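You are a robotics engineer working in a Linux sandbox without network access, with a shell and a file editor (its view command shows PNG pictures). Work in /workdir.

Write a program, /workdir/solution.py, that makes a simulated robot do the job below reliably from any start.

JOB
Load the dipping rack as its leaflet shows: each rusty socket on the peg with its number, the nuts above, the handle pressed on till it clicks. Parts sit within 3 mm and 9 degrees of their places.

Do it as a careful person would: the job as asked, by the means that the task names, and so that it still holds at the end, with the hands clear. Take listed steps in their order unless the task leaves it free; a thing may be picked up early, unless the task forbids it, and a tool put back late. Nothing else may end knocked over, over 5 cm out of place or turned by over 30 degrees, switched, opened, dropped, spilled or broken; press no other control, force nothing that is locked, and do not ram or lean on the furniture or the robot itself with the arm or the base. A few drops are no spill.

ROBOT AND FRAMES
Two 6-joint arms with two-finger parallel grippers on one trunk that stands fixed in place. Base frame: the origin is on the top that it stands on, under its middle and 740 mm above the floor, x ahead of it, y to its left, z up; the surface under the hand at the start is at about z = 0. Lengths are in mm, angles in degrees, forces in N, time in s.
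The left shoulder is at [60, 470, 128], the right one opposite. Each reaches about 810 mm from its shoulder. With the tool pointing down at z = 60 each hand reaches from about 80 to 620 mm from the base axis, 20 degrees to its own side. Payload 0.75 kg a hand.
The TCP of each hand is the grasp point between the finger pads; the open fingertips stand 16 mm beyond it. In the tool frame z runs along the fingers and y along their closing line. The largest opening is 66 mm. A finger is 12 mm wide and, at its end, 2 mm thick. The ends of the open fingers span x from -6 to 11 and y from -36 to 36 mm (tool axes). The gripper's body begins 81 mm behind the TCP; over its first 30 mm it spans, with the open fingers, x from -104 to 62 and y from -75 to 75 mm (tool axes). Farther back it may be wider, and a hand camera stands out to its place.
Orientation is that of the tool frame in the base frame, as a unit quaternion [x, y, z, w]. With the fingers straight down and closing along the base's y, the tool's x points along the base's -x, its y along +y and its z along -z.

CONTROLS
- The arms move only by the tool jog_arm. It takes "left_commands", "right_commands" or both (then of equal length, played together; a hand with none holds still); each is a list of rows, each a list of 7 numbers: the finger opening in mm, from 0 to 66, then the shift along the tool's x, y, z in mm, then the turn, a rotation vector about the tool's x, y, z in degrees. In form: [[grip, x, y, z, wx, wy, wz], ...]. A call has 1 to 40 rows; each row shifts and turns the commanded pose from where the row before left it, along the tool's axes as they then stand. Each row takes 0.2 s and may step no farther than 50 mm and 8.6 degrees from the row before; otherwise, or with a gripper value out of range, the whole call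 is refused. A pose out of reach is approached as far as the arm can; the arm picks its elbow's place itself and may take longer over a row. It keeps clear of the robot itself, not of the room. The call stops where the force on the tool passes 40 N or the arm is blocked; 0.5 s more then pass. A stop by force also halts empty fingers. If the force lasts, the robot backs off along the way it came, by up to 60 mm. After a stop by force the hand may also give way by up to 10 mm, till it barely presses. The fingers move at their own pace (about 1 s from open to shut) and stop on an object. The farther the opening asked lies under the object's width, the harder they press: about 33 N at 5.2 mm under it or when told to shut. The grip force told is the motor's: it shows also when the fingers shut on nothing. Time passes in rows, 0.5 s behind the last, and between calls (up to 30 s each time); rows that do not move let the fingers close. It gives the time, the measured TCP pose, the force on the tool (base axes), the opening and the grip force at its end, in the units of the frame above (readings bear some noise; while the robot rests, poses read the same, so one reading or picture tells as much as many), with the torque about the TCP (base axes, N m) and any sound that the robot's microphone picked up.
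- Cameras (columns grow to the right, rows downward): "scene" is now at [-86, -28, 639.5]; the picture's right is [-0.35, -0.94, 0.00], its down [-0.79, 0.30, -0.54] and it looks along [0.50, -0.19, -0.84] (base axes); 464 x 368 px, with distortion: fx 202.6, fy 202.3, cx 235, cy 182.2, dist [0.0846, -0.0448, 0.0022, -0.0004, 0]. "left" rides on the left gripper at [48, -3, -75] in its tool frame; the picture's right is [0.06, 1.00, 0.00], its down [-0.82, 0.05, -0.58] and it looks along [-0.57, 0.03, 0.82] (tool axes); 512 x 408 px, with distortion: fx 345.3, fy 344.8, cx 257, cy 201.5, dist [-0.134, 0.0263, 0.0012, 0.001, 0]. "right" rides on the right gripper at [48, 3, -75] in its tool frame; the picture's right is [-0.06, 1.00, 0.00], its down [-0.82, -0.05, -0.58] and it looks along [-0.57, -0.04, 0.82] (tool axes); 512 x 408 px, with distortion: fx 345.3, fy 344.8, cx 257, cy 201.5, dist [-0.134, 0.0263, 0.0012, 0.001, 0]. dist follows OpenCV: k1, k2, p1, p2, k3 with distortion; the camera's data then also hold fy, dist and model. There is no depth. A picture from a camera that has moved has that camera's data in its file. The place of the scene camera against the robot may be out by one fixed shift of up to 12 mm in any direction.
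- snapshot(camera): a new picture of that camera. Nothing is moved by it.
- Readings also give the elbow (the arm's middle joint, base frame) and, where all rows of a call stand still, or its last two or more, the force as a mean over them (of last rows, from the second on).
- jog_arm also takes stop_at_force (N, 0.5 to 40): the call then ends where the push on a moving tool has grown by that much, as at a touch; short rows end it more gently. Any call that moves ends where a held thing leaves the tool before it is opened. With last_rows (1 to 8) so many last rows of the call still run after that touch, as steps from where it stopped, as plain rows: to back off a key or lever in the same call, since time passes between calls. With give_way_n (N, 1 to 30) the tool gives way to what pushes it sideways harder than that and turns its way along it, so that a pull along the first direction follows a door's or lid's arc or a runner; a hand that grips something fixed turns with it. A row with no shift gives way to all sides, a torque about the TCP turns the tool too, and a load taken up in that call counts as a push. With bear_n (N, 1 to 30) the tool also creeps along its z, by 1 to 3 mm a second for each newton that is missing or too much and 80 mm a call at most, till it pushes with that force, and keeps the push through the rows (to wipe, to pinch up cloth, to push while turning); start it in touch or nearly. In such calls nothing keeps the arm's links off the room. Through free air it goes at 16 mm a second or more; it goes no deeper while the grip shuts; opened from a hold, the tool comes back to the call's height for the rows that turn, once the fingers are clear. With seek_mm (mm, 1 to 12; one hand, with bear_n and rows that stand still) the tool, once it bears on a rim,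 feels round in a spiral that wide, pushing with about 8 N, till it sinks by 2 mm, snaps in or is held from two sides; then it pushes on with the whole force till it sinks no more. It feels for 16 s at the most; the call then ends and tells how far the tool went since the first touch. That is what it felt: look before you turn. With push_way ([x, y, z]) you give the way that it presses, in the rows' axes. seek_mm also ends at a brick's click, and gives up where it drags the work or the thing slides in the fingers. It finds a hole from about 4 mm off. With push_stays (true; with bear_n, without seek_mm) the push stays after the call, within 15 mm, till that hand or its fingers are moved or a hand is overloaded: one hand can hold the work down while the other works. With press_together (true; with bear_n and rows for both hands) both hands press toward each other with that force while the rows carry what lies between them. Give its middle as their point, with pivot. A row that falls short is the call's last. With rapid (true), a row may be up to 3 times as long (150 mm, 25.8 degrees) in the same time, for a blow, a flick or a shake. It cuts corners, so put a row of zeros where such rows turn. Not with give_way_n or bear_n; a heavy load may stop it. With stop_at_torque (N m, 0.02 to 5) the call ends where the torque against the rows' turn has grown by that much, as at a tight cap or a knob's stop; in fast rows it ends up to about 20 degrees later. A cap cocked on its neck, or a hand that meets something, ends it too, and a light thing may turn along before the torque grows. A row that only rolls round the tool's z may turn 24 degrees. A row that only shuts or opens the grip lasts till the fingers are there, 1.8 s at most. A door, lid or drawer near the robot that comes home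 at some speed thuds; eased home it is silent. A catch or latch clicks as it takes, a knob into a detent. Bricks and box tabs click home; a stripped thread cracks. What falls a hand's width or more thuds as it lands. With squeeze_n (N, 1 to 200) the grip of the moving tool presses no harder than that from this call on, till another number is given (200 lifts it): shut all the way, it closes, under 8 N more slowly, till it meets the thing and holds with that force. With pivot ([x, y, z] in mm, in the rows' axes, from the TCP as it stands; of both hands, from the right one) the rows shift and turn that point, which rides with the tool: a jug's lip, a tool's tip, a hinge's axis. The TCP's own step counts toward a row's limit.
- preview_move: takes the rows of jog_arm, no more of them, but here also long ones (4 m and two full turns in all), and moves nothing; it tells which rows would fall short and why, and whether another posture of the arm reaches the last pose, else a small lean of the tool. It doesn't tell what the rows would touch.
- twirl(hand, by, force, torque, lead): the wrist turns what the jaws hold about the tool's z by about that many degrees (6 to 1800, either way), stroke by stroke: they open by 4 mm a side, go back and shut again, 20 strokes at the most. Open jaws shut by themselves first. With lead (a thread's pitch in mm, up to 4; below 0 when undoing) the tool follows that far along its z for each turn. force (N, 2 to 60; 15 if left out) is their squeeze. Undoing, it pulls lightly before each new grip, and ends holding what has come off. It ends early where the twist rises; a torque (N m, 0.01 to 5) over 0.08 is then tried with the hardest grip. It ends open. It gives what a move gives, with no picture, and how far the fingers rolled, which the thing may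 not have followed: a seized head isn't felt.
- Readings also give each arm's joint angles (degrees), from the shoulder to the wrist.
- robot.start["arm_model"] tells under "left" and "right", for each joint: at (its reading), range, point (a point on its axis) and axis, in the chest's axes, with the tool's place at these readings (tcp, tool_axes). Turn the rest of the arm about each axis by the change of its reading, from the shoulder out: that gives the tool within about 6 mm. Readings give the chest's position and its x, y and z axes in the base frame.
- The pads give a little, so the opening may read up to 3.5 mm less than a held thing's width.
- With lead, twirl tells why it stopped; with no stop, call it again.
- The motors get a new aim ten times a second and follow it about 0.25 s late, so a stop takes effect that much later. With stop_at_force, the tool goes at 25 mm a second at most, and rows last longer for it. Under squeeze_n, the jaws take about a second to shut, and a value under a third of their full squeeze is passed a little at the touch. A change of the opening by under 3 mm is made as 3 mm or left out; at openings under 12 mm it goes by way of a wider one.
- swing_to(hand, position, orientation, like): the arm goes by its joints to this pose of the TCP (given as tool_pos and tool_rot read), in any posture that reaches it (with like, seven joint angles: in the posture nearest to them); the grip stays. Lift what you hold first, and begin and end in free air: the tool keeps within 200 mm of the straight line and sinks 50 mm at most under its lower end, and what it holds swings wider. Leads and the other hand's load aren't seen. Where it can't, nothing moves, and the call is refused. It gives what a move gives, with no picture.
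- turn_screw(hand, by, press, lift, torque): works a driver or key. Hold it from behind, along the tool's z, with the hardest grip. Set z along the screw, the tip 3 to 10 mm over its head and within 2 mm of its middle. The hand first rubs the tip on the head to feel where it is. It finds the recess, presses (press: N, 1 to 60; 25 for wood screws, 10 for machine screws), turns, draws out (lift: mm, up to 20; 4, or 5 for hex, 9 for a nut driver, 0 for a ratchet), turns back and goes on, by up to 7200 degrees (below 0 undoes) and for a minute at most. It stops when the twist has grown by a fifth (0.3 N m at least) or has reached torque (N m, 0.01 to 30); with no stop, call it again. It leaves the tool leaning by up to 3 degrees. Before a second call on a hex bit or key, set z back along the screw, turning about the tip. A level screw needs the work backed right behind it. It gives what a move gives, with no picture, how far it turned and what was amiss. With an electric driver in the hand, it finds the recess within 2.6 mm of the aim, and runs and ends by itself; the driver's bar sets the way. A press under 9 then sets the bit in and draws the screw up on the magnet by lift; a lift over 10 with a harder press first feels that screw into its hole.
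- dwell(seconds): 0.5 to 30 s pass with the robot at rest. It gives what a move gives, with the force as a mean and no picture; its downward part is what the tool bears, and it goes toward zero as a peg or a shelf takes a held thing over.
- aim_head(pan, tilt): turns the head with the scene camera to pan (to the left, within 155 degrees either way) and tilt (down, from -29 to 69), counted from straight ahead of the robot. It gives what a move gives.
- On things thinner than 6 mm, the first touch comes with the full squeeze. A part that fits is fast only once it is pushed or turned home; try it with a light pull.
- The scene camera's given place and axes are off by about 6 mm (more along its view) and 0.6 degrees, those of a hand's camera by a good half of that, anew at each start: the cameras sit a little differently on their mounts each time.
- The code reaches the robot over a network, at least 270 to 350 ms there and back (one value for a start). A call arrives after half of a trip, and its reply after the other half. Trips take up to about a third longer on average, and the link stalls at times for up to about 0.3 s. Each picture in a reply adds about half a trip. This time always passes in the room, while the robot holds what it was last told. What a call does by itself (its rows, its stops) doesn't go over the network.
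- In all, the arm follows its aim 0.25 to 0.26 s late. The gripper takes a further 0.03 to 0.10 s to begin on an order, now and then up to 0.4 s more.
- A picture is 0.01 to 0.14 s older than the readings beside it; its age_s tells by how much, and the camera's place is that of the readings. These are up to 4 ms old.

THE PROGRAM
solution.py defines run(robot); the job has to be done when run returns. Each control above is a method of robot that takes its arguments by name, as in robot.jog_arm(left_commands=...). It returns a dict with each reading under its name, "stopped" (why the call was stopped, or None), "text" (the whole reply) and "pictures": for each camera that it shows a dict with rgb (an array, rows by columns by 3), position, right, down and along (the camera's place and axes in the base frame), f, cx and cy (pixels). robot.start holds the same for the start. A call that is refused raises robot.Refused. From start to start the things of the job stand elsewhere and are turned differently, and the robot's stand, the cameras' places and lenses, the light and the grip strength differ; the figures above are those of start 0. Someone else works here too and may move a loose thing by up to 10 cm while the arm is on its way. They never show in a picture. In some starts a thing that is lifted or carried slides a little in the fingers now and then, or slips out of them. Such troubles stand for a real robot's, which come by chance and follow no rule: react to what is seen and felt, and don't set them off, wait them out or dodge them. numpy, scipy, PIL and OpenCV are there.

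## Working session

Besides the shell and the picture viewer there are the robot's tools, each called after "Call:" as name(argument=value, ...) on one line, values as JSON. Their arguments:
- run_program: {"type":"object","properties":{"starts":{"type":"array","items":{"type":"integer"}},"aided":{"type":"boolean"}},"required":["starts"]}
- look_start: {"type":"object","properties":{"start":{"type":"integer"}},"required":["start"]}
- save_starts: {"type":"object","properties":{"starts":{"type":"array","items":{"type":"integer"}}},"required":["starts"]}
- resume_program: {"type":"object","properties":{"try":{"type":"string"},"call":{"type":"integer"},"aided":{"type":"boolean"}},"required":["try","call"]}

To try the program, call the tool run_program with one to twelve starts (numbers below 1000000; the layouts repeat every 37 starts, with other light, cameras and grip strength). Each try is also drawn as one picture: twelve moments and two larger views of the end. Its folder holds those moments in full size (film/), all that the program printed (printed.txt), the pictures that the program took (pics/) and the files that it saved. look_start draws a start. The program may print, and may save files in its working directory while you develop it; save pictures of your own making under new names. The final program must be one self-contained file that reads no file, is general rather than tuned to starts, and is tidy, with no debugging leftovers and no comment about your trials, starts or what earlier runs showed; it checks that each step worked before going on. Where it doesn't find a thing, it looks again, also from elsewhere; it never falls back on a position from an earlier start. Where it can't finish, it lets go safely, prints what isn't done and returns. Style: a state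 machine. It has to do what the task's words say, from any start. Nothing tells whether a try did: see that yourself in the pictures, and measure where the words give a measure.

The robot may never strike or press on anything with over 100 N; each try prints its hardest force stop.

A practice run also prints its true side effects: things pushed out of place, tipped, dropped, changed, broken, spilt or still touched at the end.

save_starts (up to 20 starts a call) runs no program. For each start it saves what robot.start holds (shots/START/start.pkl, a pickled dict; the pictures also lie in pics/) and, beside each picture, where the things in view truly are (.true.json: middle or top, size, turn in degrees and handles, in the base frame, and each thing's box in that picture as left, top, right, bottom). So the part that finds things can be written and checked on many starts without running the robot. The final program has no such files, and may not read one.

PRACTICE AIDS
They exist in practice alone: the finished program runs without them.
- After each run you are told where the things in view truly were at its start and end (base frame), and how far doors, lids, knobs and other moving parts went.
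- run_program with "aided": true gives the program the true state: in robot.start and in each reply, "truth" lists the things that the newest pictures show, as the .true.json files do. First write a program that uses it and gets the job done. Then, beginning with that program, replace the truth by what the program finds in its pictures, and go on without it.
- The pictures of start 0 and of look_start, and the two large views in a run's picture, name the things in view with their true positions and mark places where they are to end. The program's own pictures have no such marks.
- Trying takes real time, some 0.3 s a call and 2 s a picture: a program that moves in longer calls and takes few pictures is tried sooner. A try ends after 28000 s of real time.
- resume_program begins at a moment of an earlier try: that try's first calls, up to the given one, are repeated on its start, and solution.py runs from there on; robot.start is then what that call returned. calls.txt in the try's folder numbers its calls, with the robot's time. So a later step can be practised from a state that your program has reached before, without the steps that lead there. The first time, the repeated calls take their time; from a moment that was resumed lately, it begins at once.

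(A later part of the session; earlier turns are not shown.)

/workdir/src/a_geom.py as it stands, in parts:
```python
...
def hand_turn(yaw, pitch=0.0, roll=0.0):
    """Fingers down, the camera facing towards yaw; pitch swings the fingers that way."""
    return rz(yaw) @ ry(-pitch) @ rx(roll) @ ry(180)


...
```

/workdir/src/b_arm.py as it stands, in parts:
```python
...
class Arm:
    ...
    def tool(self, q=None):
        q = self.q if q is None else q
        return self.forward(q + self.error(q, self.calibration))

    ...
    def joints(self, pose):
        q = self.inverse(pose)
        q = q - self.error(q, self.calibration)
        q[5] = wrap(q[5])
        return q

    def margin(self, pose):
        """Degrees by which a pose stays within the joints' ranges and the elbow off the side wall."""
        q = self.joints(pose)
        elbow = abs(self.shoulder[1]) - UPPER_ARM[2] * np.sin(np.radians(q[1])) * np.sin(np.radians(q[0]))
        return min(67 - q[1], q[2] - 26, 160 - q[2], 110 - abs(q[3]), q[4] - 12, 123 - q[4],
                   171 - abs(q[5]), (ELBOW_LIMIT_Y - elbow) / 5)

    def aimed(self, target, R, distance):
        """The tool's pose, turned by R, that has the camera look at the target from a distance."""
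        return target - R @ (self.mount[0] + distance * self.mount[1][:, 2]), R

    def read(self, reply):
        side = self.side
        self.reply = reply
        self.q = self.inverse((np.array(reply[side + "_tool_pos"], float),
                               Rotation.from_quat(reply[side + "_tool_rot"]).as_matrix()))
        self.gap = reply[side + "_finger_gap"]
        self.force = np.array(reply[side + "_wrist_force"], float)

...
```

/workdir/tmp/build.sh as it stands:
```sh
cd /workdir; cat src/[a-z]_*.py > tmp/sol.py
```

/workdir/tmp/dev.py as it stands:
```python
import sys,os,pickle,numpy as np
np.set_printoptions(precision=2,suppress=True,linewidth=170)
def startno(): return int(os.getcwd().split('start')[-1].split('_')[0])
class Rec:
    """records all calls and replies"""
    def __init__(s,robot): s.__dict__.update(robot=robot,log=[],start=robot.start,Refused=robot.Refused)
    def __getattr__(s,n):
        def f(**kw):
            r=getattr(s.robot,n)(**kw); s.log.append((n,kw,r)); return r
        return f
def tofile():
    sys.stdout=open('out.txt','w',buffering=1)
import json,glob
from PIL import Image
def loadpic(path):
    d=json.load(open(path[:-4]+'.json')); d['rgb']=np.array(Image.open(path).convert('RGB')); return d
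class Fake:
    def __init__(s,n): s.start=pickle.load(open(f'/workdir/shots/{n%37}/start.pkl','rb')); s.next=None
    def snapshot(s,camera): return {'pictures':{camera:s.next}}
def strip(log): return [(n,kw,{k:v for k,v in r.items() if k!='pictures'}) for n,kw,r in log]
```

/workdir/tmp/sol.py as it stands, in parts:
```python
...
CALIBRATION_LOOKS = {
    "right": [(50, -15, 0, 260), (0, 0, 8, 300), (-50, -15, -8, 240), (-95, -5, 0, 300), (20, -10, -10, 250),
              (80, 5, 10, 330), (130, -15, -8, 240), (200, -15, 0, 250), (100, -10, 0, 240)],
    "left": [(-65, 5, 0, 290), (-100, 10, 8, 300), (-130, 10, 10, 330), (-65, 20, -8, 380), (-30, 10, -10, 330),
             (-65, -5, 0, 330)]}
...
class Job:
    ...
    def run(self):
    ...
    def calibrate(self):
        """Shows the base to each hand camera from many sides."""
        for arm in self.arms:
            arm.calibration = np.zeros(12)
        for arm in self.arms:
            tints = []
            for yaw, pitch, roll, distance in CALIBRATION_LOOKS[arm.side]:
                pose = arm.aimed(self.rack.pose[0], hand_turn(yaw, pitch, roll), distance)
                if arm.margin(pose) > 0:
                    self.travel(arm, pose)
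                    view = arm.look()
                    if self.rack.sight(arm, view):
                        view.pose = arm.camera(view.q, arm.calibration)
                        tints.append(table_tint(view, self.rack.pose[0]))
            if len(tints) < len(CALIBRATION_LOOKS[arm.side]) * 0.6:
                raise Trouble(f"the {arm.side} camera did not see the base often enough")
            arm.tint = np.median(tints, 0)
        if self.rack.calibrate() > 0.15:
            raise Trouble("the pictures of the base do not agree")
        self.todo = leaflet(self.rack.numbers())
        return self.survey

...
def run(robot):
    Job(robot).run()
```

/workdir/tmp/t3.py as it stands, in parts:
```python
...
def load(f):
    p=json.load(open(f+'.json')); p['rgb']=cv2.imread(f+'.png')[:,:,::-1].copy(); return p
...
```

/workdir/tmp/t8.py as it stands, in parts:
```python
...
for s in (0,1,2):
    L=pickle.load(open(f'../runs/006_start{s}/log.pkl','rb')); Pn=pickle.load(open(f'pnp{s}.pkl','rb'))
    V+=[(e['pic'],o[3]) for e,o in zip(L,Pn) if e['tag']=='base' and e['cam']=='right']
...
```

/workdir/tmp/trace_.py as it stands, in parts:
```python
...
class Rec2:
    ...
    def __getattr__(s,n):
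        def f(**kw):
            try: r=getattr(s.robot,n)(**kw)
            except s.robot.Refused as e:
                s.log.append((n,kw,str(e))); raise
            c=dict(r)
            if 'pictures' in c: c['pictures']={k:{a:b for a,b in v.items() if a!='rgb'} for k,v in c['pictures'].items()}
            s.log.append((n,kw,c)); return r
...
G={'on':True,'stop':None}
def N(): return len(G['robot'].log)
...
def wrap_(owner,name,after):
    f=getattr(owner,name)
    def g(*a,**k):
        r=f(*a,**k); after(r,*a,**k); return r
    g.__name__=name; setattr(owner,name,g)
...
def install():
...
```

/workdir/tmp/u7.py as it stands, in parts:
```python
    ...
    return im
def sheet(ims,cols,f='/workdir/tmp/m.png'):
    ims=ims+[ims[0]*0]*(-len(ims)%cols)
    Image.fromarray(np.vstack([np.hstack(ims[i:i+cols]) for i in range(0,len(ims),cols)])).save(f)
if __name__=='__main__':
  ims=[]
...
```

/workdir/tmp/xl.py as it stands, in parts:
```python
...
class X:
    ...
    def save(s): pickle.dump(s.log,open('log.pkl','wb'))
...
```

```bash
cd /workdir; cat > tmp/rp.py <<'EOF'
"""offline replay of a run: from rp import *; job=replay(run, upto)"""
from trace_ import *
import trace_
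class End(BaseException): pass
class Replay:
    class Refused(Exception): pass
    def __init__(s,run,upto=None):
        s.dir=glob.glob(f'/workdir/runs/{run}*')[0]; s.start,s.rec=pickle.load(open(s.dir+'/log.pkl','rb')); s.i=0; s.upto=upto or len(s.rec)
        s.files=sorted(f for f in glob.glob(s.dir+'/pics/*.png') if not os.path.basename(f).startswith('000'))
        s.files.sort(key=lambda f:int(os.path.basename(f).split('_')[0])); s.pics={}; k=0
        for i,(n,kw,r) in enumerate(s.rec):
            if isinstance(r,dict):
                for c in r.get('pictures',{}):
                    s.pics[i,c]=s.files[k] if k<len(s.files) else None; k+=1
    def reply(s,i):
        n,kw,r=s.rec[i]
        if isinstance(r,str): raise s.Refused(r)
        r=dict(r); r['pictures']={c:dict(v,rgb=np.array(Image.open(s.pics[i,c]).convert('RGB'))) for c,v in r.get('pictures',{}).items()}
        return r
    def __getattr__(s,name):
        def f(**kw):
            if s.i>=s.upto or s.rec[s.i][0]!=name: raise End(f'end at {s.i} {name}')
            s.i+=1; return s.reply(s.i-1)
        return f
VIEWS={}
def replay(run,upto=None,quiet=True):
    R=Replay(run,upto); G['robot']=r=Rec2(R); G['on']=not quiet
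    if not G.get('inst'):
        install(); G['inst']=1; wrap_(Arm,'look',lambda v,a:VIEWS.__setitem__(N(),v))
    try: sol.run(r)
    except End as e: print(e)
    return G['job']
def pics(run,calls,cols=4,sc=.5,f='/workdir/tmp/m.png'):
    R=Replay(run); ims=[]
    for (i,c),p in R.pics.items():
        if i+1 in calls:
            im=cv2.resize(np.array(Image.open(p).convert('RGB'))[::-1,::-1],(int(512*sc),int(408*sc)),interpolation=cv2.INTER_AREA if sc<1 else cv2.INTER_CUBIC); cv2.putText(im,f'{i+1}{c[0]}',(2,12),0,.45,(255,0,0),1); ims.append(im)
    cols=min(cols,len(ims)); ims+=[ims[0]*0]*(-len(ims)%cols)
    Image.fromarray(np.vstack([np.hstack(ims[i:i+cols]) for i in range(0,len(ims),cols)])).save(f)
if __name__=='__main__':
    a=sys.argv; calls=eval('['+a[2]+']') if '-' not in a[2] else range(int(a[2].split('-')[0]),int(a[2].split('-')[1])+1)
    pics(a[1],calls,int(a[3]) if len(a)>3 else 4,float(a[4]) if len(a)>4 else .5)
EOF
cd tmp; python rp.py 013 1-26 4 .45; python - <<'EOF'
from rp import *
wrap_(Rack,'sight',lambda r,s,a,v:print(N(),a.side,r,s.pose[0]))
j=replay('013',26)
for y,p,r,d in CALIBRATION_LOOKS['left']:
    pose=j.left.aimed(j.rack.pose[0],hand_turn(y,p,r),d); print(pose[0],j.left.margin(pose),j.left.joints(pose))
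EOF
```

```text
3 right True [ 319.82 -207.07   11.  ]
5 right True [ 320.66 -205.1    10.99]
7 right True [ 320.09 -205.05   10.98]
9 right True [ 320.04 -205.07   10.97]
11 right True [ 320.04 -205.13   10.97]
13 right True [ 319.95 -205.32   10.96]
15 right True [ 319.96 -205.31   10.96]
17 right True [ 319.91 -205.33   10.95]
19 right True [ 319.88 -205.31   10.95]
22 left True [ 315.51 -201.09   10.96]
24 left True [ 315.6  -201.16   10.97]
26 left True [ 317.2  -202.68   10.97]
Setback: the left camera did not see the base often enough
end at 26 jog_arm
[255.6  -85.55 163.05] -14.522352315601976 [ 71.37  56.05  11.48  -2.29 106.17   7.63]
[313.55 -48.14 155.47] 21.02197507615547 [ 64.76  38.07  47.02  -2.45  80.77 -33.08]
[396.21 -43.86 175.  ] -14.522352315601976 [ 55.12  55.47  11.48   5.44  99.35 -70.51]
[237.07  25.16 174.35] 26.200410327334488 [65.56 10.31 89.37  7.51 59.23 -2.58]
[180.67 -93.33 177.62] 18.649694917384956 [78.73 37.13 44.65 -2.46 82.76 49.29]
[257.94 -93.78 218.33] -14.522352315601976 [ 71.09  53.11  11.48  -1.2  119.12   7.78]
```

View /workdir/tmp/m.png

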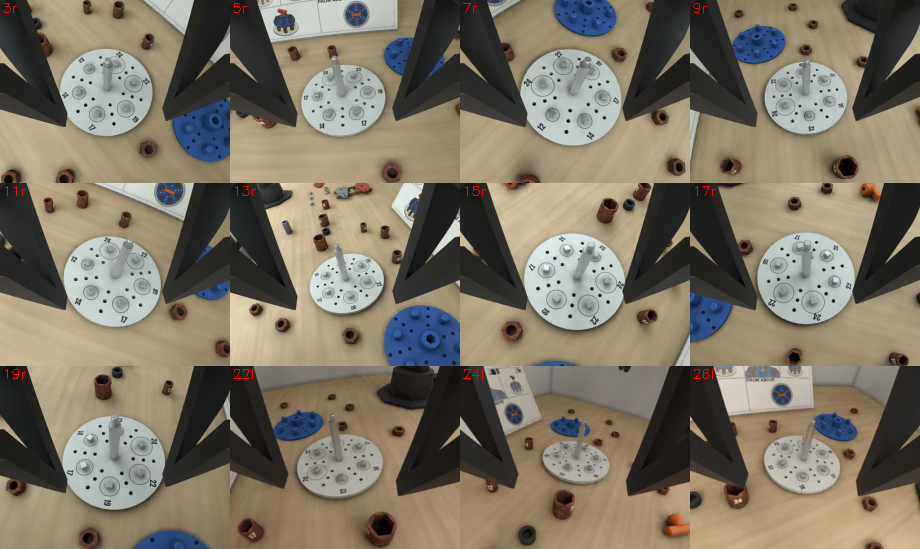

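```bash
cd /workdir; cat > tmp/ed.py <<'EOF'
import glob
def sub(a,b,n=1):
    hits=[f for f in sorted(glob.glob('/workdir/src/*.py')) if a in open(f).read()]
    assert len(hits)==1 or (n==0 and hits),(hits,a[:80])
    for f in hits:
        s=open(f).read(); assert n==0 or s.count(a)==n,(f,s.count(a),a[:80]); open(f,'w').write(s.replace(a,b))
def between(a,b,new):
    """replace from the start of a up to (not including) b"""
    hits=[f for f in sorted(glob.glob('/workdir/src/*.py')) if a in open(f).read()]
    assert len(hits)==1,(hits,a)
    s=open(hits[0]).read(); assert s.count(a)==1; i=s.index(a); j=s.index(b,i+len(a)) if b else len(s); open(hits[0],'w').write(s[:i]+new+s[j:])
EOF
cd tmp; python - <<'EOF'
from ed import *
sub('''                pose = arm.aimed(self.rack.pose[0], hand_turn(yaw, pitch, roll), distance)
                if arm.margin(pose) > 0:
''','''                poses = (arm.aimed(self.rack.pose[0], hand_turn(yaw, pitch + more / 8, roll), distance + more)
                         for more in range(0, 100, 15))
                pose = next((pose for pose in poses if arm.margin(pose) > 0), None)
                if pose:
''')
EOF
bash build.sh
```

```text
(no output)
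```

Call:
run_program(starts=[8])

```text
start 8: the program ran to its end; ended at 1245 s after 894 calls; force stops 0; side effects: dr handle is still touched; picture: runs/014_start8/film.png
truly, at the start (base frame, mm): rusty size twelve socket middle [409.0, -30.0, 13.0], turned 28.0 degrees; rusty size fourteen socket middle [445.0, -178.0, 14.0], turned 4.0 degrees; rusty size seventeen socket middle [455.0, -80.0, 15.0], turned 36.0 degrees; rusty size nineteen socket middle [320.0, 187.0, 16.0], turned 152.0 degrees; rusty size twenty-two socket middle [301.0, 63.0, 17.0], turned 129.0 degrees; rusty size twenty-four socket middle [280.0, -58.0, 18.0], turned 87.0 degrees; long grey tube middle [175.0, 76.0, 22.0], turned -114.0 degrees; blue peg deck middle [418.0, -366.0, 13.0], turned -89.0 degrees; big rusty nut middle [270.0, -417.0, 7.0], turned 159.0 degrees; big rusty nut middle [178.0, -268.0, 7.0], turned -170.0 degrees; big rusty nut middle [484.0, -507.0, 7.0], turned -173.0 degrees; big rusty nut middle [111.0, -216.0, 7.0], turned 32.0 degrees; big rusty nut middle [303.0, -320.0, 7.0], turned 132.0 degrees; big rusty nut middle [318.0, -514.0, 7.0], turned -152.0 degrees; short black collar middle [300.0, 9.0, 7.0], turned 98.0 degrees; orange lifting handle middle [88.0, -124.0, 12.0], turned -148.0 degrees
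truly, at the end (base frame, mm): rusty size nineteen socket middle [320.0, -248.0, 27.0], turned 90.0 degrees; rusty size twenty-four socket middle [361.0, -176.0, 29.0], turned -150.0 degrees; blue peg deck middle [320.0, -200.0, 68.0], turned -24.0 degrees; big rusty nut middle [315.0, -152.0, 67.0], turned 97.0 degrees; big rusty nut middle [359.0, -172.0, 66.0], turned -145.0 degrees; orange lifting handle middle [83.0, -127.0, 328.0], turned -147.0 degrees; wing nut middle [265.0, 395.0, 9.0], turned -90.0 degrees; short silver collar middle [343.0, 395.0, 6.0], turned -90.0 degrees; wing nut middle [265.0, 327.0, 9.0], turned -90.0 degrees; short silver collar middle [343.0, 340.0, 6.0], turned -90.0 degrees; wing nut middle [265.0, 259.0, 9.0], turned -90.0 degrees; red pinned cheek plate middle [315.0, 520.0, 30.0], turned -90.0 degrees; grey middle plate middle [405.0, 270.0, 16.0], turned -90.0 degrees; batten rest middle [450.0, 283.0, 7.0], turned -90.0 degrees; washer rest middle [435.0, 535.0, 8.0], turned -90.0 degrees; red cover plate middle [495.0, 283.0, 17.0], turned -90.0 degrees
```

```bash
cd /workdir; cut -c1-260 runs/014_start8/out.txt | head -150
```

```text
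[0] == locate  t 0.0 cpu 1
[0] == calibrate  t 0.0 cpu 1
[32]   rack [ 317.1 -202.7   11. ] lean 0.0 hd -0.1 [24, 12, 14, 17, 19, 22] 15 [array([ 0.6,  0.3, -0.5, -2.4,  1.7, -1. ]), array([-0.7,  0.2, -0.1,  1.9,  1.2, -2.1])]
[32] == survey  t 47.6 cpu 7
[65]   parts 16 ['collar', 'deck', 'handle', 'nut', 'nut', 'nut', 'nut', 'nut', 'nut', 'socket 12', 'socket 14', 'socket 17', 'socket 19', 'socket 22', 'socket 24', 'tube']
[65] == inspect tube t 143.9 cpu 21
[67]   at [173.3  74.   -1.5] lean 0.1 hd -16.8
[67] == plan tube t 151.3 cpu 21
[67]    carry right facing 73 tilt 0 lean 0
[67] == pick tube t 151.3 cpu 22
[77]   appr miss [-0.3  0.4 -0.1  0.1 -0.2 -0. ]
[78]   gap 20.7
[80]   held m 0.93 d [-0.7  0.3  0.5] turn [ 0.1 -0.5 -0.2]
[80] == carry tube t 169.1 cpu 22
[82]   held m 0.92 d [ 0.   0.  -0.1] turn [ 0.  -0.  -0.5]
[82]   rack m 0.90 s 0.54 d [-0.   0.  -0.4] 0.0
[84]   held m 0.90 d [-0. -0.  0.] turn [ 0.   0.  -0.4]
[84]   rack m 0.90 s 0.56 d [-0.2 -0.1  0. ] 0.0
[84] == insert tube t 174.8 cpu 23
[87]   appr miss [ 0.3  0.2  0.3  0.  -0.1 -0.5]
[91]   sink left -1.6 miss [-0.6 -0.3 -1.6 -0.1  0.  -0.4] F [0.3 1.1 1.6]
[96]   appr miss [ 0.3  0.3 -1.2  0.2  0.   0.1]
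[99]   sink left -0.5 miss [-0.1  0.2 -0.5  0.3 -0.2  0.2] F [1.3 1.  1. ]
[111]   sink left -0.5 miss [ 0.1  0.2 -0.5  0.5 -0.1  0.5] F [1.2 0.5 1.7]
[115]   sink left 1.1 miss [-0.2  0.3  1.1  0.7 -0.2  0.6] F [-0.4  0.5 10.3]
[115] == release tube t 211.2 cpu 23
[119]   rack m 0.90 s 0.68 d [0.  0.2 0.1] -0.0
[119]   seated m 0.75 s 0.65 [-0.2 -0.1 -1.5] lean 0.4 hd 1.5
[119] == inspect socket 24 t 216.4 cpu 23
[121]   at [277.7 -59.5  -1.3] lean 0.1 hd 86.5
[121] == plan socket 24 t 219.4 cpu 24
[121]    carry right facing 72 tilt 0 lean 0
[121] == pick socket 24 t 219.4 cpu 24
[128]   appr miss [-0.3  0.9 -1.1 -0.  -0.1 -0.4]
[129]   gap 32.0
[131]   held m 0.90 d [-0.5  0.3 -0.3] turn [ 0.2 -0.2 -0.2]
[131] == carry socket 24 t 234.6 cpu 25
[133]   held m 0.88 d [ 0.  -0.  -0.2] turn [-0.1  0.   0.1]
[133]   rack m 0.92 s 0.35 d [ 0.3 -0.3  0.3] 0.0
[135]   held m 0.87 d [-0. -0. -0.] turn [ 0. -0.  0.]
[135]   rack m 0.89 s 0.35 d [ 0.2 -0.2  0.2] -0.0
[135] == insert socket 24 t 242.7 cpu 25
[138]   appr miss [-0.  -0.2 -0.2  0.1  0.2 -0. ]
[141]   sink left 2.4 miss [-0.2  0.7  2.4  0.1 -0.1  0. ] F [-1.2 -2.4 11.4]
[143]   held m 0.85 d [ 0.2 -0.  -0.1] turn [-0.2 -1.4 -0. ]
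[143]   rack m 0.85 s 0.36 d [-0.2  0.  -0.1] 0.0
[150]   appr miss [-0.2 -0.2 -0.9 -0.1 -0.1 -0.1]
[153]   sink left 2.1 miss [ 0.1  1.   2.1  0.  -0.1 -0.1] F [-1.6 -0.8  8.3]
[155]   held m 0.88 d [ 0.2 -0.   0.1] turn [-0.1 -2.  -0.2]
[155]   rack m 0.87 s 0.35 d [0.1 0.3 0. ] -0.0
[162]   appr miss [ 0.1 -0.1 -1.4  0.2 -0.4  0.2]
[164]   sink left 5.6 miss [ 0.8  1.   5.6  0.6 -0.8  0.2] F [ 2.   2.4 -0.7]
[166]   held m 0.88 d [ 0. -0. -0.] turn [ 0.  -0.   0.2]
[166]   rack m 0.86 s 0.33 d [ 0.1 -0.1 -0. ] 0.0
[169]   appr miss [-0.2  0.5 -0.4  0.2 -0.1  0. ]
[172]   sink left 3.2 miss [-0.2 -0.2  3.2  0.3 -0.1 -0.1] F [-0.5 -0.7  9. ]
[174]   held m 0.87 d [ 0.1  0.  -0.1] turn [-0.1 -0.8  0.1]
[174]   rack m 0.87 s 0.34 d [-0.  -0.1 -0. ] -0.0
[177]   appr miss [ 0.1 -0.5  0.9 -0.2 -0.2 -0.2]
[181]   sink left -0.6 miss [ 0.4  0.1 -0.6 -0.1 -0.3 -0.2] F [ 1.5 -1.   0.8]
[181]   sink left -1.6 miss [ 0.4  0.1 -1.6 -0.1 -0.3 -0.2] F [ 1.5 -1.   0.8]
[185]   sink left 0.8 miss [ 0.7  0.   0.8 -0.  -0.4 -0.1] F [ 0.9 -2.4 11.2]
[185] == release socket 24 t 296.8 cpu 26
[189]   rack m 0.91 s 0.75 d [-0.1  0.1 -0. ] -0.0
[189]   seated m 0.87 s 1.00 [-1.8  0.5  0.3] lean 2.8 hd 0.4
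[189] == inspect socket 22 t 302.0 cpu 26
[191]   at [299.3  60.5  -1.1] lean 0.1 hd 129.3
[191] == plan socket 22 t 308.2 cpu 26
[191]    carry right facing -261 tilt 12 lean 0
[191] == pick socket 22 t 308.2 cpu 26
[202]   appr miss [ 0.8  0.2  3.5  0.1  0.1 -0.1]
Setback: the hand did not get down to the socket 22
[202] == recover socket 22 t 324.9 cpu 27
[205] == inspect socket 22 t 329.3 cpu 27
[207]   at [298.5  60.8  -1.1] lean 0.1 hd 129.2
[207] == plan socket 22 t 331.8 cpu 28
[207]    carry right facing -261 tilt 12 lean 0
[207] == pick socket 22 t 331.8 cpu 28
[213]   appr miss [-0.2  0.8  1.1  0.  -0.4  0.1]
[214]   gap 29.0
[216]   held m 0.88 d [-0.4  0.2 -0.3] turn [ 0.1 -0.2 -0.6]
[216] == carry socket 22 t 345.9 cpu 29
[218]   held m 0.87 d [ 0. -0. -0.] turn [-0.1  0.  -0.1]
[218]   rack m 0.87 s 0.39 d [-0.4  0.3 -0.2] 0.0
[220]   held m 0.87 d [ 0.   0.  -0.1] turn [ 0.  -0.1  0.2]
[220]   rack m 0.86 s 0.38 d [ 0. -0. -0.] 0.0
[220] == insert socket 22 t 352.4 cpu 29
[228]   appr miss [-0.3  1.2 -0.4  0.  -0.   0.5]
[230]   sink left 4.8 miss [ 0.3  1.8  4.8  0.1 -0.2  0.6] F [-1.2  0.1 -0.1]
[232]   held m 0.88 d [-0. -0.  0.] turn [-0.   0.  -0.1]
[232]   rack m 0.87 s 0.37 d [-0.1  0.1 -0. ] -0.0
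[238]   appr miss [-0.2  0.3 -0.8  0.1 -0.1 -0.1]
[240]   sink left 5.5 miss [ 0.1  0.6  5.5  0.2 -0.4 -0.1] F [ 3.6  1.5 -1. ]
[242]   held m 0.87 d [-0. -0.  0.] turn [-0.  -0.  -0.1]
[242]   rack m 0.84 s 0.38 d [ 0.2  0.1 -0. ] -0.0
[246]   appr miss [-0.   0.2  0.8 -0.4 -0.3  0.1]
[247]   sink left 8.6 miss [ 1.1  1.   8.6 -0.1 -0.7  0.2] F [ 4.   2.1 -1.2]
[249]   held m 0.87 d [-0.  -0.   0.1] turn [-0.  0.  0.]
[249]   rack m 0.85 s 0.36 d [-0.1 -0.1  0.1] 0.0
[255]   appr miss [ 0.4  0.1  0.   0.1 -0.2 -0.1]
[257]   sink left 6.6 miss [ 1.   0.5  6.6  0.4 -0.6 -0.2] F [ 3.7  2.  -0.8]
[259]   held m 0.88 d [ 0. -0. -0.] turn [ 0. -0.  0.]
[259]   rack m 0.84 s 0.38 d [-0.1 -0.1 -0. ] -0.0
[262]   appr miss [-0.2 -0.2  0.   0.1  0.1  0. ]
[266]   sink left -0.8 miss [ 0.6  0.2 -0.8  0.2 -0.2 -0. ] F [1.3 0.7 1.5]
[266]   sink left -1.8 miss [ 0.6  0.2 -1.8  0.2 -0.2 -0. ] F [1.3 0.7 1.5]
[270]   sink left 0.9 miss [ 0.8  0.1  0.9  0.4 -0.1 -0. ] F [ 2.8  0.  11.9]
[270] == release socket 22 t 406.7 cpu 30
[274]   rack m 0.87 s 0.51 d [-0.1 -0.3 -0.1] -0.1
[274]   seated m 0.89 s 0.89 [-1.2 -0.6  0.2] lean 2.8 hd -0.3
[274] == inspect socket 19 t 411.8 cpu 30
[277]   at [317.3 183.6  -0.7] lean 0.0 hd -28.1
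[277] == plan socket 19 t 416.6 cpu 30
[277]    set_down left facing -43 tilt 0 lean 0
[277] == pick socket 19 t 416.6 cpu 30
[283]   appr miss [ 0.7 -0.5  0.6 -0.  -0.2 -0.2]
[284]   gap 24.7
[286]   held m 0.89 d [ 0.5 -0.2  0.9] turn [ 0.1 -0.1 -7.2]
[286] == set_down socket 19 t 416.6 cpu 31
[288]   held m 0.88 d [-0. -0.  0.] turn [-0.1  0.  -0.2]
[290]   appr miss [-0.1  1.   0.2 -0.2  0.   0.2]
[293]   sink left 2.2 miss [-0.   0.2  2.2 -0.2  0.   0.2] F [-1.7  5.9  8.2]
[296] == inspect socket 19 t 416.6 cpu 31
[299]   at [161.  -58.9  -0.1] lean 0.1 hd -52.2
[299] == plan socket 19 t 457.0 cpu 31
[299]    carry right facing -262 tilt 12 lean 0
[299] == pick socket 19 t 457.0 cpu 32
[305]   appr miss [ 0.2 -0.3 -0.2  0.1 -0.2 -0.1]
[306]   gap 25.4
[308]   held m 0.86 d [-1.1  0.3  0.7] turn [ 0.1 -0.1  0.4]
[308] == carry socket 19 t 470.0 cpu 32
[310]   held m 0.81 d [ 0.   0.1 -0. ] turn [-0.  -0.1  0.3]
[310]   rack m 0.82 s 0.42 d [-0.   0.5 -0.1] -0.0
[312]   held m 0.81 d [ 0.  -0.  -0.1] turn [ 0.1  0.  -0.1]
[312]   rack m 0.82 s 0.37 d [0.3 0.1 0. ] -0.0
[312] == insert socket 19 t 475.9 cpu 32
[320]   appr miss [ 0.7 -0.1 -0.  -0.2 -0.2  0.2]
[322]   sink left 6.3 miss [ 0.3 -0.2  6.3  0.2 -0.8  0.2] F [ 1.9  1.1 -0.7]
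[324]   held m 0.82 d [-0. -0.  0.] turn [ 0.  -0.   0.1]
[324]   rack m 0.82 s 0.34 d [-0.1 -0.2  0.2] 0.0
[327]   appr miss [ 0.5 -0.   0.3 -0.1 -0.4 -0.3]
[330]   sink left -0.4 miss [-0.2  0.6 -0.4  0.1 -0.  -0.1] F [-0.2 -0.4  0.4]
[330]   sink left -1.4 miss [-0.2  0.6 -1.4  0.1 -0.  -0.1] F [-0.2 -0.4  0.4]
[334]   sink left 0.9 miss [ 0.1  0.7  0.9  0.3 -0.1 -0.2] F [-4.2 -3.7 15.3]
[334] == release socket 19 t 500.1 cpu 33
[338]   rack m 0.89 s 0.45 d [-0.3 -0.4 -0.2] -0.0
[338]   seated m 0.88 s 0.91 [1.4 0.6 1.3] lean 2.4 hd -0.3
[338] == inspect socket 17 t 505.3 cpu 33
[340]   at [453.7 -82.4  -2.6] lean 0.1 hd 36.2
[340] == plan socket 17 t 509.2 cpu 33
```

```bash
cd /workdir; tail -n +150 runs/014_start8/out.txt | grep -v -E "== (plan|pick|carry|release|inspect)|  at |rack m 0.[89]|held m 0.[89]|appr|  gap" | cut -c1-150
```

```text
[340]    carry right facing 21 tilt 0 lean 0
[355] == insert socket 17 t 532.4 cpu 35
[362]   sink left 0.2 miss [ 0.9  0.3  0.2  0.2 -0.2 -0.1] F [0.5 1.1 2.2]
[362]   sink left -0.8 miss [ 0.9  0.3 -0.8  0.2 -0.2 -0.1] F [0.5 1.1 2.2]
[365]   sink left 0.1 miss [ 0.7  0.3  0.1  0.2 -0.  -0.1] F [-0.5 -1.1  8.9]
[369]   seated m 0.89 s 1.00 [-1.4  0.1 -0.2] lean 2.0 hd -0.5
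[371]    carry right facing 4 tilt 0 lean 0
Setback: the socket 14 is not where it was
[373] == recover socket 14 t 555.9 cpu 35
[373] == search socket 14 t 555.9 cpu 35
[379]    carry right facing 78 tilt 0 lean 0
[388]   held m 0.76 d [-0.5  0.3  0.8] turn [ 0.4 -0.1  0.6]
[392] == insert socket 14 t 589.9 cpu 38
[404]   sink left -0.1 miss [-0.1  0.2 -0.1  0.1 -0.2  0.5] F [-0.4 -0.7  2.5]
[404]   sink left -1.1 miss [-0.1  0.2 -1.1  0.1 -0.2  0.5] F [-0.4 -0.7  2.5]
[408]   sink left 1.2 miss [ 0.1  0.4  1.2  0.1 -0.2  0.5] F [-0.7 -2.4 13.8]
[412]   seated m 0.88 s 1.00 [-0.8 -1.8  2.2] lean 2.4 hd 1.0
[414]    carry right facing 56 tilt 12 lean 0
[428] == insert socket 12 t 638.5 cpu 40
[437]   sink left 7.4 miss [ 0.6  0.4  7.4  0.1 -0.1 -0.2] F [ 0.9  1.9 -1.9]
[450]   sink left 2.9 miss [-0.5  1.1  2.9 -0.1  0.2 -0. ] F [-0.3  0.9  8.9]
[459]   sink left 1.1 miss [ 0.2 -0.5  1.1 -0.3  0.1  0.4] F [-2.9 -3.7 11. ]
[459]   sink left 0.1 miss [ 0.2 -0.5  0.1 -0.3  0.1  0.4] F [-2.9 -3.7 11. ]
[460]   sink left 7.4 miss [ 0.2 -0.5  7.4 -0.3  0.1  0.4] F [-4.3 -4.6 15.8]
Setback: the socket 12 does not go down
[460] == recover socket 12 t 673.4 cpu 40
[461] == set_down socket 12 t 674.6 cpu 40
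[463]   held m 0.77 d [-0.1  0.1  0. ] turn [ 0.7 -0.6 -2. ]
[468]   sink left 0.3 miss [ 0.9 -0.1  0.3  0.3  0.  -0.5] F [ 0.3 -0.4  2.1]
[473]    carry right facing 58 tilt 12 lean 0
[484]   held m 0.78 d [ 0.1 -0.1 -0.1] turn [-0.2 -0.2  0.7]
[486]   held m 0.79 d [ 0.  -0.  -0.1] turn [0.  0.  0.2]
[486] == insert socket 12 t 716.7 cpu 42
[493]   sink left -0.1 miss [ 0.6 -1.7 -0.1 -0.1  0.4 -0.3] F [-0.6 -1.5  1.3]
[493]   sink left -1.1 miss [ 0.6 -1.7 -1.1 -0.1  0.4 -0.3] F [-0.6 -1.5  1.3]
[496]   sink left 0.2 miss [ 1.1 -0.9  0.2 -0.4  0.4 -0.5] F [-0.1 -2.3  2.2]
[500]   seated m 0.86 s 1.00 [-1.   0.4 -1.2] lean 2.2 hd -0.1
[502]    carry right facing 1 tilt 0 lean 0
[513]   rack m 0.00 s 0.00 d [0.  0.  0.1] 0.0
[515]   rack m 0.00 s 0.00 d [0.  0.  0.1] 0.0
[515] == insert deck t 758.0 cpu 44
[522]   sink left -0.3 miss [-0.   0.  -0.3 -0.   0.1 -0. ] F [ 0.  -0.6  1.1]
[529]   sink left -0.7 miss [ 0.3  0.3 -0.7  0.2  0.3 -0.1] F [0.2 0.7 0.5]
[535]   sink left -0.8 miss [-0.2 -0.  -0.8  0.4  0.1  0.1] F [0.1 0.1 0.8]
[539]   sink left 1.1 miss [0.  0.2 1.1 0.4 0.2 0.2] F [-2.9 -1.6 12.3]
[543]   seated m 0.96 s 0.63 [ 0. -0.  0.] lean 0.1 hd -0.0
[545]    carry right facing -258 tilt 0 lean 0
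[558] == insert nut t 814.0 cpu 46
[567]   sink left 8.3 miss [ 0.7  0.1  8.3  0.3 -0.  -0.1] F [ 2.9  2.5 -0.5]
[577]   sink left 4.4 miss [ 1.6  1.3  4.4 -0.1  0.1  0.2] F [-1.  -0.6  2.9]
[585]   sink left 2.3 miss [-0.5 -0.5  2.3  0.1  0.4  0. ] F [-1.9 -1.8  6.7]
[593]   sink left -0.4 miss [-0.6  0.2 -0.4 -0.4  0.1 -0.2] F [ 0.4 -0.4  1.6]
[594]   sink left 0.4 miss [-0.5  0.1  0.4 -0.5  0.1 -0.3] F [-1.7 -0.4  2.5]
[597]   sink left 0.2 miss [-0.4  0.2  0.2 -0.4  0.2 -0.1] F [0.2 0.4 2.5]
[601]   seated m 0.91 s 1.00 [ 0.7 -0.2 -1.7] lean 0.3 hd -1.1
[603]    carry right facing 40 tilt 0 lean 0
[621] == insert nut t 893.1 cpu 49
[628]   sink left 4.1 miss [ 0.4  0.5  4.1  0.3 -0.1 -0.4] F [ 3.4  3.1 -0.5]
[636]   sink left 8.9 miss [ 0.8  2.2  8.9  0.6 -0.5 -0.1] F [ 4.5  4.4 -1.5]
[644]   sink left -0.4 miss [ 0.5 -0.4 -0.4 -0.1  0.  -0.1] F [ 0.2 -0.6  0.7]
[645]   sink left 0.3 miss [ 0.2 -0.7  0.3  0.  -0.  -0.2] F [0.4 0.  2.3]
[648]   sink left -0.2 miss [ 0.6  0.  -0.2  0.  -0.  -0.2] F [ 0.4 -1.1  4.4]
[652]   seated m 0.93 s 1.00 [-0.1  0.7 -1.7] lean 1.0 hd 1.8
[654]    carry right facing 61 tilt 0 lean 0
[665]   rack m 0.73 s 0.47 d [-0.2  0.  -0.4] 0.1
[667]   rack m 0.70 s 0.43 d [ 0.1  0.  -0. ] -0.1
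[667] == insert nut t 951.3 cpu 51
[673]   sink left 6.0 miss [ 1.1  1.5  6.   0.4 -0.2  0.2] F [-0.7  0.   1.6]
[675]   rack m 0.65 s 0.41 d [-0.   0.2  0.2] 0.1
[684]   sink left 7.4 miss [-0.3 -0.5  7.4 -0.2  0.3 -0.2] F [ 0.8  0.8 -2. ]
[686]   rack m 0.68 s 0.44 d [-0.2 -0.1 -0.1] -0.0
[693]   sink left -0.9 miss [-0.1 -0.  -0.9  0.2 -0.2  0.2] F [0.2 1.1 1.8]
[695]   sink left -0.1 miss [-0.1 -0.1 -0.1  0.2 -0.2  0.2] F [0.  0.3 1.4]
[698]   sink left -0.0 miss [-0.1  0.2 -0.   0.2 -0.2  0.3] F [-0.9 -0.3  4. ]
[702]   seated m 0.84 s 1.00 [ 0.7  0.4 -1.1] lean 0.6 hd 0.7
[704]    carry right facing 8 tilt 0 lean 0
[717] == insert nut t 1013.7 cpu 53
[726]   sink left 6.1 miss [ 1.3  0.   6.1  0.6 -0.3  0.2] F [1.4 1.8 0.2]
[734]   sink left 0.1 miss [-0.4 -0.3  0.1 -0.1 -0.2  0.3] F [ 0.4 -0.4  2. ]
[735]   sink left 0.0 miss [-0.4 -0.2  0.  -0.1 -0.2  0.4] F [ 0.2 -0.3  2. ]
[739]   sink left 0.5 miss [ 0.4  0.4  0.5 -0.1 -0.2  0.5] F [-0.3  0.1  4.5]
[743]   seated m 0.92 s 1.00 [ 0.4 -0.3 -0.9] lean 0.5 hd 0.2
[745]    carry right facing -2 tilt 0 lean 0
[758] == insert nut t 1067.1 cpu 54
[765]   sink left 5.3 miss [ 1.6  1.3  5.3 -0.1 -0.2 -0. ] F [-0.5 -0.7  1.5]
[773]   sink left 5.5 miss [1.3 1.6 5.5 0.3 0.  0.3] F [-0.9 -0.2  1.8]
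[781]   sink left 0.3 miss [-0.2 -0.3  0.3 -0.1 -0.1  0.1] F [-1.   0.1  1.5]
[782]   sink left 0.4 miss [ 0.  -0.2  0.4  0.  -0.1  0. ] F [-0.3  1.3  1.9]
[786]   sink left 0.3 miss [ 0.9 -0.   0.3 -0.1 -0.   0.1] F [ 0.1 -1.3  5.3]
[790]   seated m 0.88 s 1.00 [-0.5 -0.1 -1.3] lean 0.4 hd -3.0
[792]    carry right facing -23 tilt 0 lean 0
[807] == insert nut t 1130.3 cpu 55
[813]   sink left 8.9 miss [ 0.8 -0.   8.9 -0.  -0.2  0.3] F [-2.2 -0.8  0.4]
[826]   sink left -0.6 miss [-0.6 -0.5 -0.6 -0.1  0.3  0.1] F [ 0.1 -0.3  1.2]
[827]   sink left -0.4 miss [ 0.   0.  -0.4 -0.1  0.3  0.1] F [-0.1  1.5  2.3]
[830]   sink left 0.4 miss [-0.   0.1  0.4 -0.1  0.3  0.1] F [-0.2  0.9  2.4]
[834]   seated m 0.90 s 1.00 [-0.1  0.1 -1.1] lean 0.3 hd 0.3
[836]    carry right facing 64 tilt 0 lean 0
[849] == insert collar t 1185.6 cpu 58
[855]   sink left -0.8 miss [-0.3  0.7 -0.8  0.1  0.2  0.1] F [-1.  -0.8  1.4]
[861]   sink left -0.2 miss [ 0.   0.1 -0.2 -0.3  0.1  0.1] F [0.3 0.4 2.1]
[863]   sink left 0.2 miss [ 0.  -0.2  0.2 -0.3  0.1  0.1] F [0.5 1.6 2.4]
[867]   sink left 1.7 miss [ 0.4  0.3  1.7 -0.  -0.   0.2] F [-0.8 -0.4 12.6]
[871]   seated m 0.78 s 0.91 [-0.   0.3 -0.9] lean 2.5 hd -0.4
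[873]    set_down right facing -238 tilt 0 lean 103
[885] == set_down handle t 1231.2 cpu 59
Setback: the right arm has no clear way
[885] == recover handle t 1231.2 cpu 60
[886] == set_down handle t 1233.3 cpu 60
Setback: the right arm has no clear way
[886] == recover handle t 1233.3 cpu 60
[887] == set_down handle t 1234.8 cpu 60
Setback: the right arm has no clear way
[887] == recover handle t 1234.8 cpu 60
[888] == set_down handle t 1236.4 cpu 60
Setback: the right arm has no clear way
[888] == recover handle t 1236.4 cpu 60
[889] == set_down handle t 1237.9 cpu 60
Setback: the right arm has no clear way
[889] == recover handle t 1237.9 cpu 61
[890] == set_down handle t 1239.4 cpu 61
Setback: the right arm has no clear way
[890] == recover handle t 1239.4 cpu 61
[891] == set_down handle t 1240.9 cpu 61
Setback: the right arm has no clear way
[891] == recover handle t 1240.9 cpu 61
[892] == set_down handle t 1242.3 cpu 61
Setback: the right arm has no clear way
[892] == recover handle t 1242.3 cpu 61
[893] == set_down handle t 1243.6 cpu 61
Setback: the right arm has no clear way
[893] == recover handle t 1243.6 cpu 61
[894] == set_down handle t 1245.1 cpu 61
Setback: the right arm has no clear way
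[894] == give_up handle t 1245.1 cpu 62
Not done: handle
```

View /workdir/runs/014_start8/film.png

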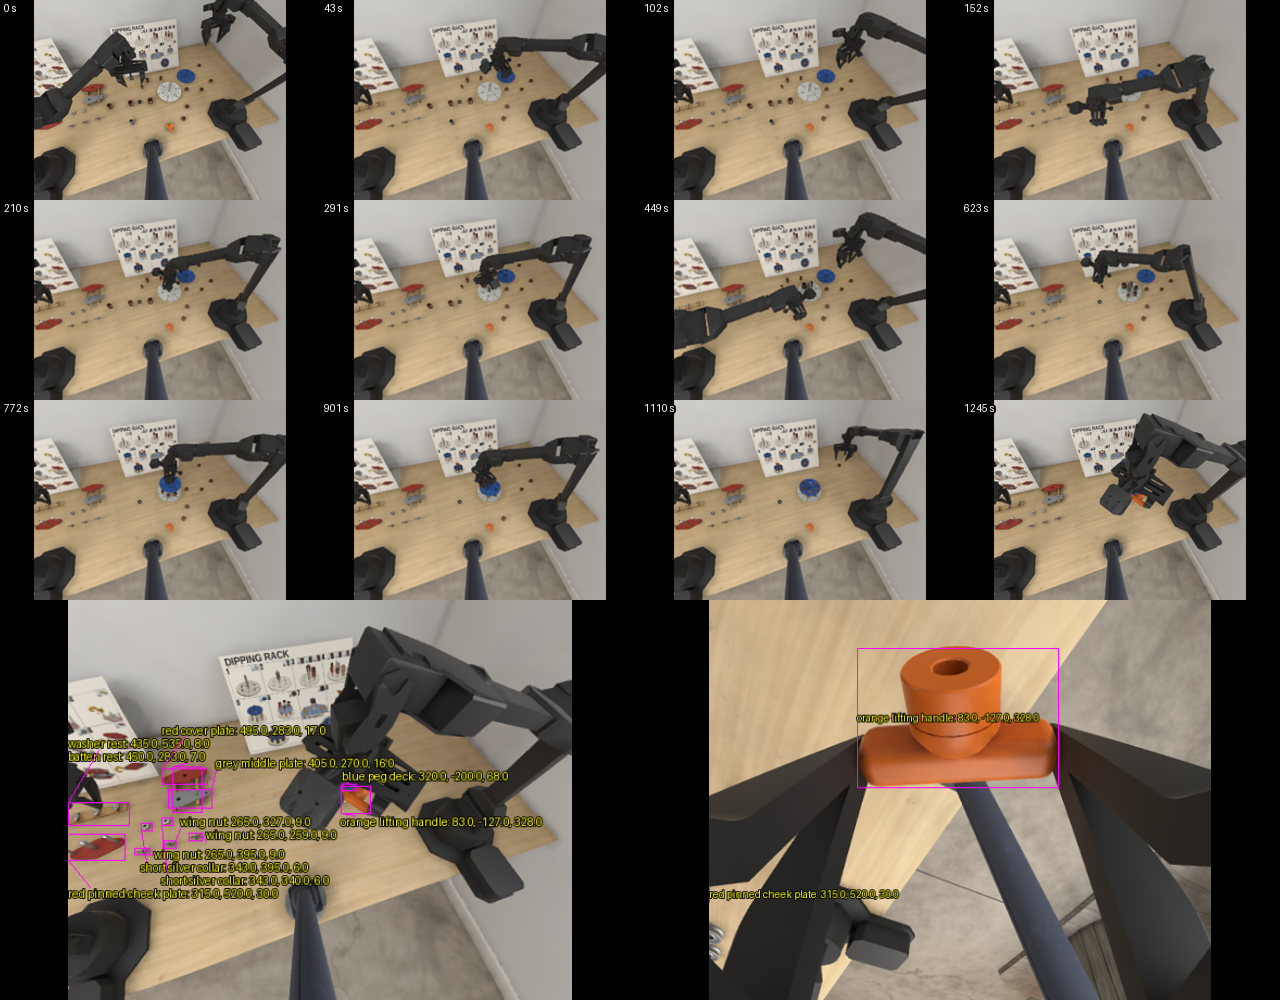

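```bash
cd /workdir; cd tmp; cat > v1.py <<'EOF'
from rp import *
D=[]
f=Arm.send
def send(a,aims):
    q0,a0=a.q.copy(),a.aim.copy(); f(a,aims); D.append((N(),a.side,len(aims),q0,a0,a.q.copy(),a.aim.copy(),a.force.copy(),a.tool()[0]))
Arm.send=send
j=replay('014',894)
pickle.dump(D,open('sends014.pkl','wb'))
EOF
time python v1.py; python - <<'EOF'
from dev import *
np.set_printoptions(precision=2,suppress=True,linewidth=200,sign=' ',floatmode='fixed')
D=pickle.load(open('sends014.pkl','rb'))
for n,s,k,q0,a0,q,a,F,p in D:
    if 217<=n<=250: print(n,k,'da',np.clip(a-a0,-9,9)[:5],'dq',np.clip(q-q0,-9,9)[:5],'lag',(a-q),'Fz%5.1f'%F[2],'z%.1f'%p[2])
EOF
```

```text
Setback: the hand did not get down to the socket 22
Setback: the socket 14 is not where it was
Setback: the socket 12 does not go down
Setback: the right arm has no clear way
Setback: the right arm has no clear way
Setback: the right arm has no clear way
Setback: the right arm has no clear way
Setback: the right arm has no clear way
Setback: the right arm has no clear way
Setback: the right arm has no clear way
Setback: the right arm has no clear way
Setback: the right arm has no clear way
Setback: the right arm has no clear way
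Not done: handle
217 15 da [-9.00 -9.00  9.00  6.46 -9.00] dq [-9.00 -9.00  9.00  6.55 -9.00] lag [ 0.11  0.08  0.53  0.80 -0.40 -0.39] Fz  0.0 z79.5
219 1 da [ 0.33  1.79  0.55  0.03 -1.74] dq [ 0.24  1.67  0.87  0.34 -1.99] lag [ 0.20  0.21  0.21  0.48 -0.15 -0.27] Fz  1.4 z64.5
221 1 da [ 0.04  0.98  0.34  0.27 -1.18] dq [ 0.09  1.05  0.24 -0.08 -1.30] lag [ 0.14  0.14  0.31  0.83 -0.03 -0.64] Fz  0.9 z56.3
222 1 da [-0.07  0.28  0.36  0.00 -0.48] dq [-0.04  0.33  0.29  0.27 -0.29] lag [ 0.11  0.09  0.38  0.56 -0.22 -0.17] Fz  1.4 z52.9
223 1 da [-0.08  0.31  0.34  0.00 -0.79] dq [ 0.03  0.44  0.14 -0.04 -0.81] lag [-0.00 -0.04  0.58  0.60 -0.20 -0.31] Fz  0.7 z49.3
224 3 da [-0.09 -2.54  0.22  0.00  0.00] dq [-0.07 -0.92  0.26  0.02 -0.08] lag [-0.02 -1.65  0.54  0.58 -0.12 -0.10] Fz -3.3 z54.4
225 3 da [-0.03  2.37  0.00  0.00  0.02] dq [-0.07  0.77  0.18 -0.08 -0.25] lag [ 0.03 -0.05  0.36  0.65  0.15 -0.28] Fz  1.4 z48.3
226 1 da [ 0.19  0.00 -0.85  0.00  0.29] dq [-0.00  0.06 -0.16 -0.02  0.10] lag [ 0.22 -0.11 -0.33  0.67  0.34 -0.31] Fz -1.1 z48.6
227 1 da [ 0.10  0.00  0.00  0.00  0.08] dq [ 0.03 -0.02  0.01  0.07 -0.08] lag [ 0.29 -0.09 -0.34  0.60  0.50 -0.13] Fz -0.5 z48.7
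228 1 da [ 0.04  0.00  0.00  0.00  0.16] dq [ 0.23  0.11 -0.22 -0.07  0.35] lag [ 0.11 -0.20 -0.12  0.67  0.30 -0.04] Fz -0.4 z48.9
229 1 da [-0.09  0.22  0.23  0.09 -0.41] dq [ 0.05  0.16 -0.01 -0.13  0.04] lag [-0.03 -0.14  0.12  0.89 -0.14 -0.39] Fz -0.2 z47.9
230 1 da [-0.08  0.26  0.19  0.09 -0.40] dq [ 0.00  0.13  0.10  0.18 -0.55] lag [-0.12 -0.01  0.21  0.80  0.01 -0.34] Fz -0.1 z46.6
231 1 da [-0.11 -2.81 -1.07 -0.25  2.08] dq [-0.18 -1.59 -0.45  0.00  1.86] lag [-0.05 -1.23 -0.41  0.55  0.23 -0.02] Fz -4.2 z59.4
233 1 da [-0.02  1.63 -0.01 -0.27 -0.63] dq [-0.11  0.16 -0.28  0.05 -0.40] lag [ 0.05  0.24 -0.14  0.23 -0.00 -0.16] Fz  0.5 z59.7
234 3 da [ 0.01  0.59  1.30  0.00 -0.51] dq [ 0.09  0.78  0.82 -0.48 -0.63] lag [-0.04  0.05  0.35  0.71  0.12 -0.35] Fz  1.0 z50.4
235 1 da [ 0.00  0.19  0.00  0.45 -0.40] dq [-0.05  0.30  0.09  0.65 -0.42] lag [ 0.01 -0.06  0.26  0.51  0.14 -0.08] Fz  1.0 z48.3
236 1 da [-0.30  0.00  0.00  0.38  0.00] dq [-0.36  0.11 -0.02  0.14  0.02] lag [ 0.08 -0.17  0.27  0.74  0.12  0.05] Fz  0.3 z47.7
237 2 da [ 0.28 -1.34  0.00 -0.57  0.00] dq [ 0.08 -0.11  0.02 -0.25 -0.07] lag [ 0.28 -1.40  0.26  0.42  0.19 -0.27] Fz -2.2 z48.2
238 1 da [ 0.27  0.00  0.00  0.00 -0.16] dq [ 0.38 -0.10  0.06 -0.15 -0.22] lag [ 0.16 -1.30  0.20  0.57  0.25 -0.20] Fz -2.8 z48.5
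239 1 da [-0.02  0.25  0.19  0.09 -0.42] dq [-0.02  0.02  0.21  0.00 -0.39] lag [ 0.16 -1.08  0.18  0.66  0.22 -0.39] Fz -1.0 z47.4
240 1 da [ 0.00  0.25  0.19  0.09 -0.42] dq [ 0.09 -0.00  0.03 -0.02 -0.19] lag [ 0.07 -0.82  0.34  0.77 -0.01 -0.53] Fz -1.0 z47.3
241 1 da [-0.12 -1.36 -1.73 -0.57  2.42] dq [-0.07 -0.71 -1.32 -0.20  2.36] lag [ 0.03 -1.47 -0.07  0.40  0.05 -0.21] Fz -3.3 z57.9
243 1 da [-0.19  1.64  0.01 -0.03  0.06] dq [-0.12  0.19 -0.05 -0.05 -0.01] lag [-0.04 -0.02 -0.00  0.42  0.12 -0.00] Fz -1.3 z56.8
244 2 da [-0.02  0.39  0.66  0.00 -0.72] dq [-0.02  0.11  0.56 -0.03 -0.91] lag [-0.04  0.26  0.10  0.45  0.31 -0.23] Fz  1.2 z53.5
245 1 da [ 0.26  0.63  0.00  0.00 -0.40] dq [-0.04  0.78  0.03  0.02 -0.02] lag [ 0.26  0.12  0.07  0.43 -0.07 -0.22] Fz -0.3 z48.2
246 3 da [ 0.09 -1.75  0.00  0.00 -0.42] dq [ 0.27 -0.23 -0.14 -0.41 -0.27] lag [ 0.07 -1.40  0.21  0.84 -0.23 -0.53] Fz -2.3 z50.1
247 1 da [-0.01  0.24  0.21  0.09 -0.43] dq [ 0.01 -0.09  0.08  0.08 -0.48] lag [ 0.05 -1.08  0.34  0.85 -0.17 -0.45] Fz -1.2 z50.3
248 1 da [-0.38 -0.90 -0.91  0.23  1.86] dq [-0.49 -0.73 -0.16  0.58  1.47] lag [ 0.16 -1.26 -0.41  0.51  0.22  0.02] Fz -3.6 z56.3
250 1 da [ 0.42  1.43 -0.14 -0.29 -0.48] dq [ 0.05 -0.07 -0.17 -0.12 -0.11] lag [ 0.52  0.25 -0.39  0.34 -0.16  0.26] Fz -0.4 z57.5
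real	0m57.755s
user	0m55.064s
sys	0m1.814s
```

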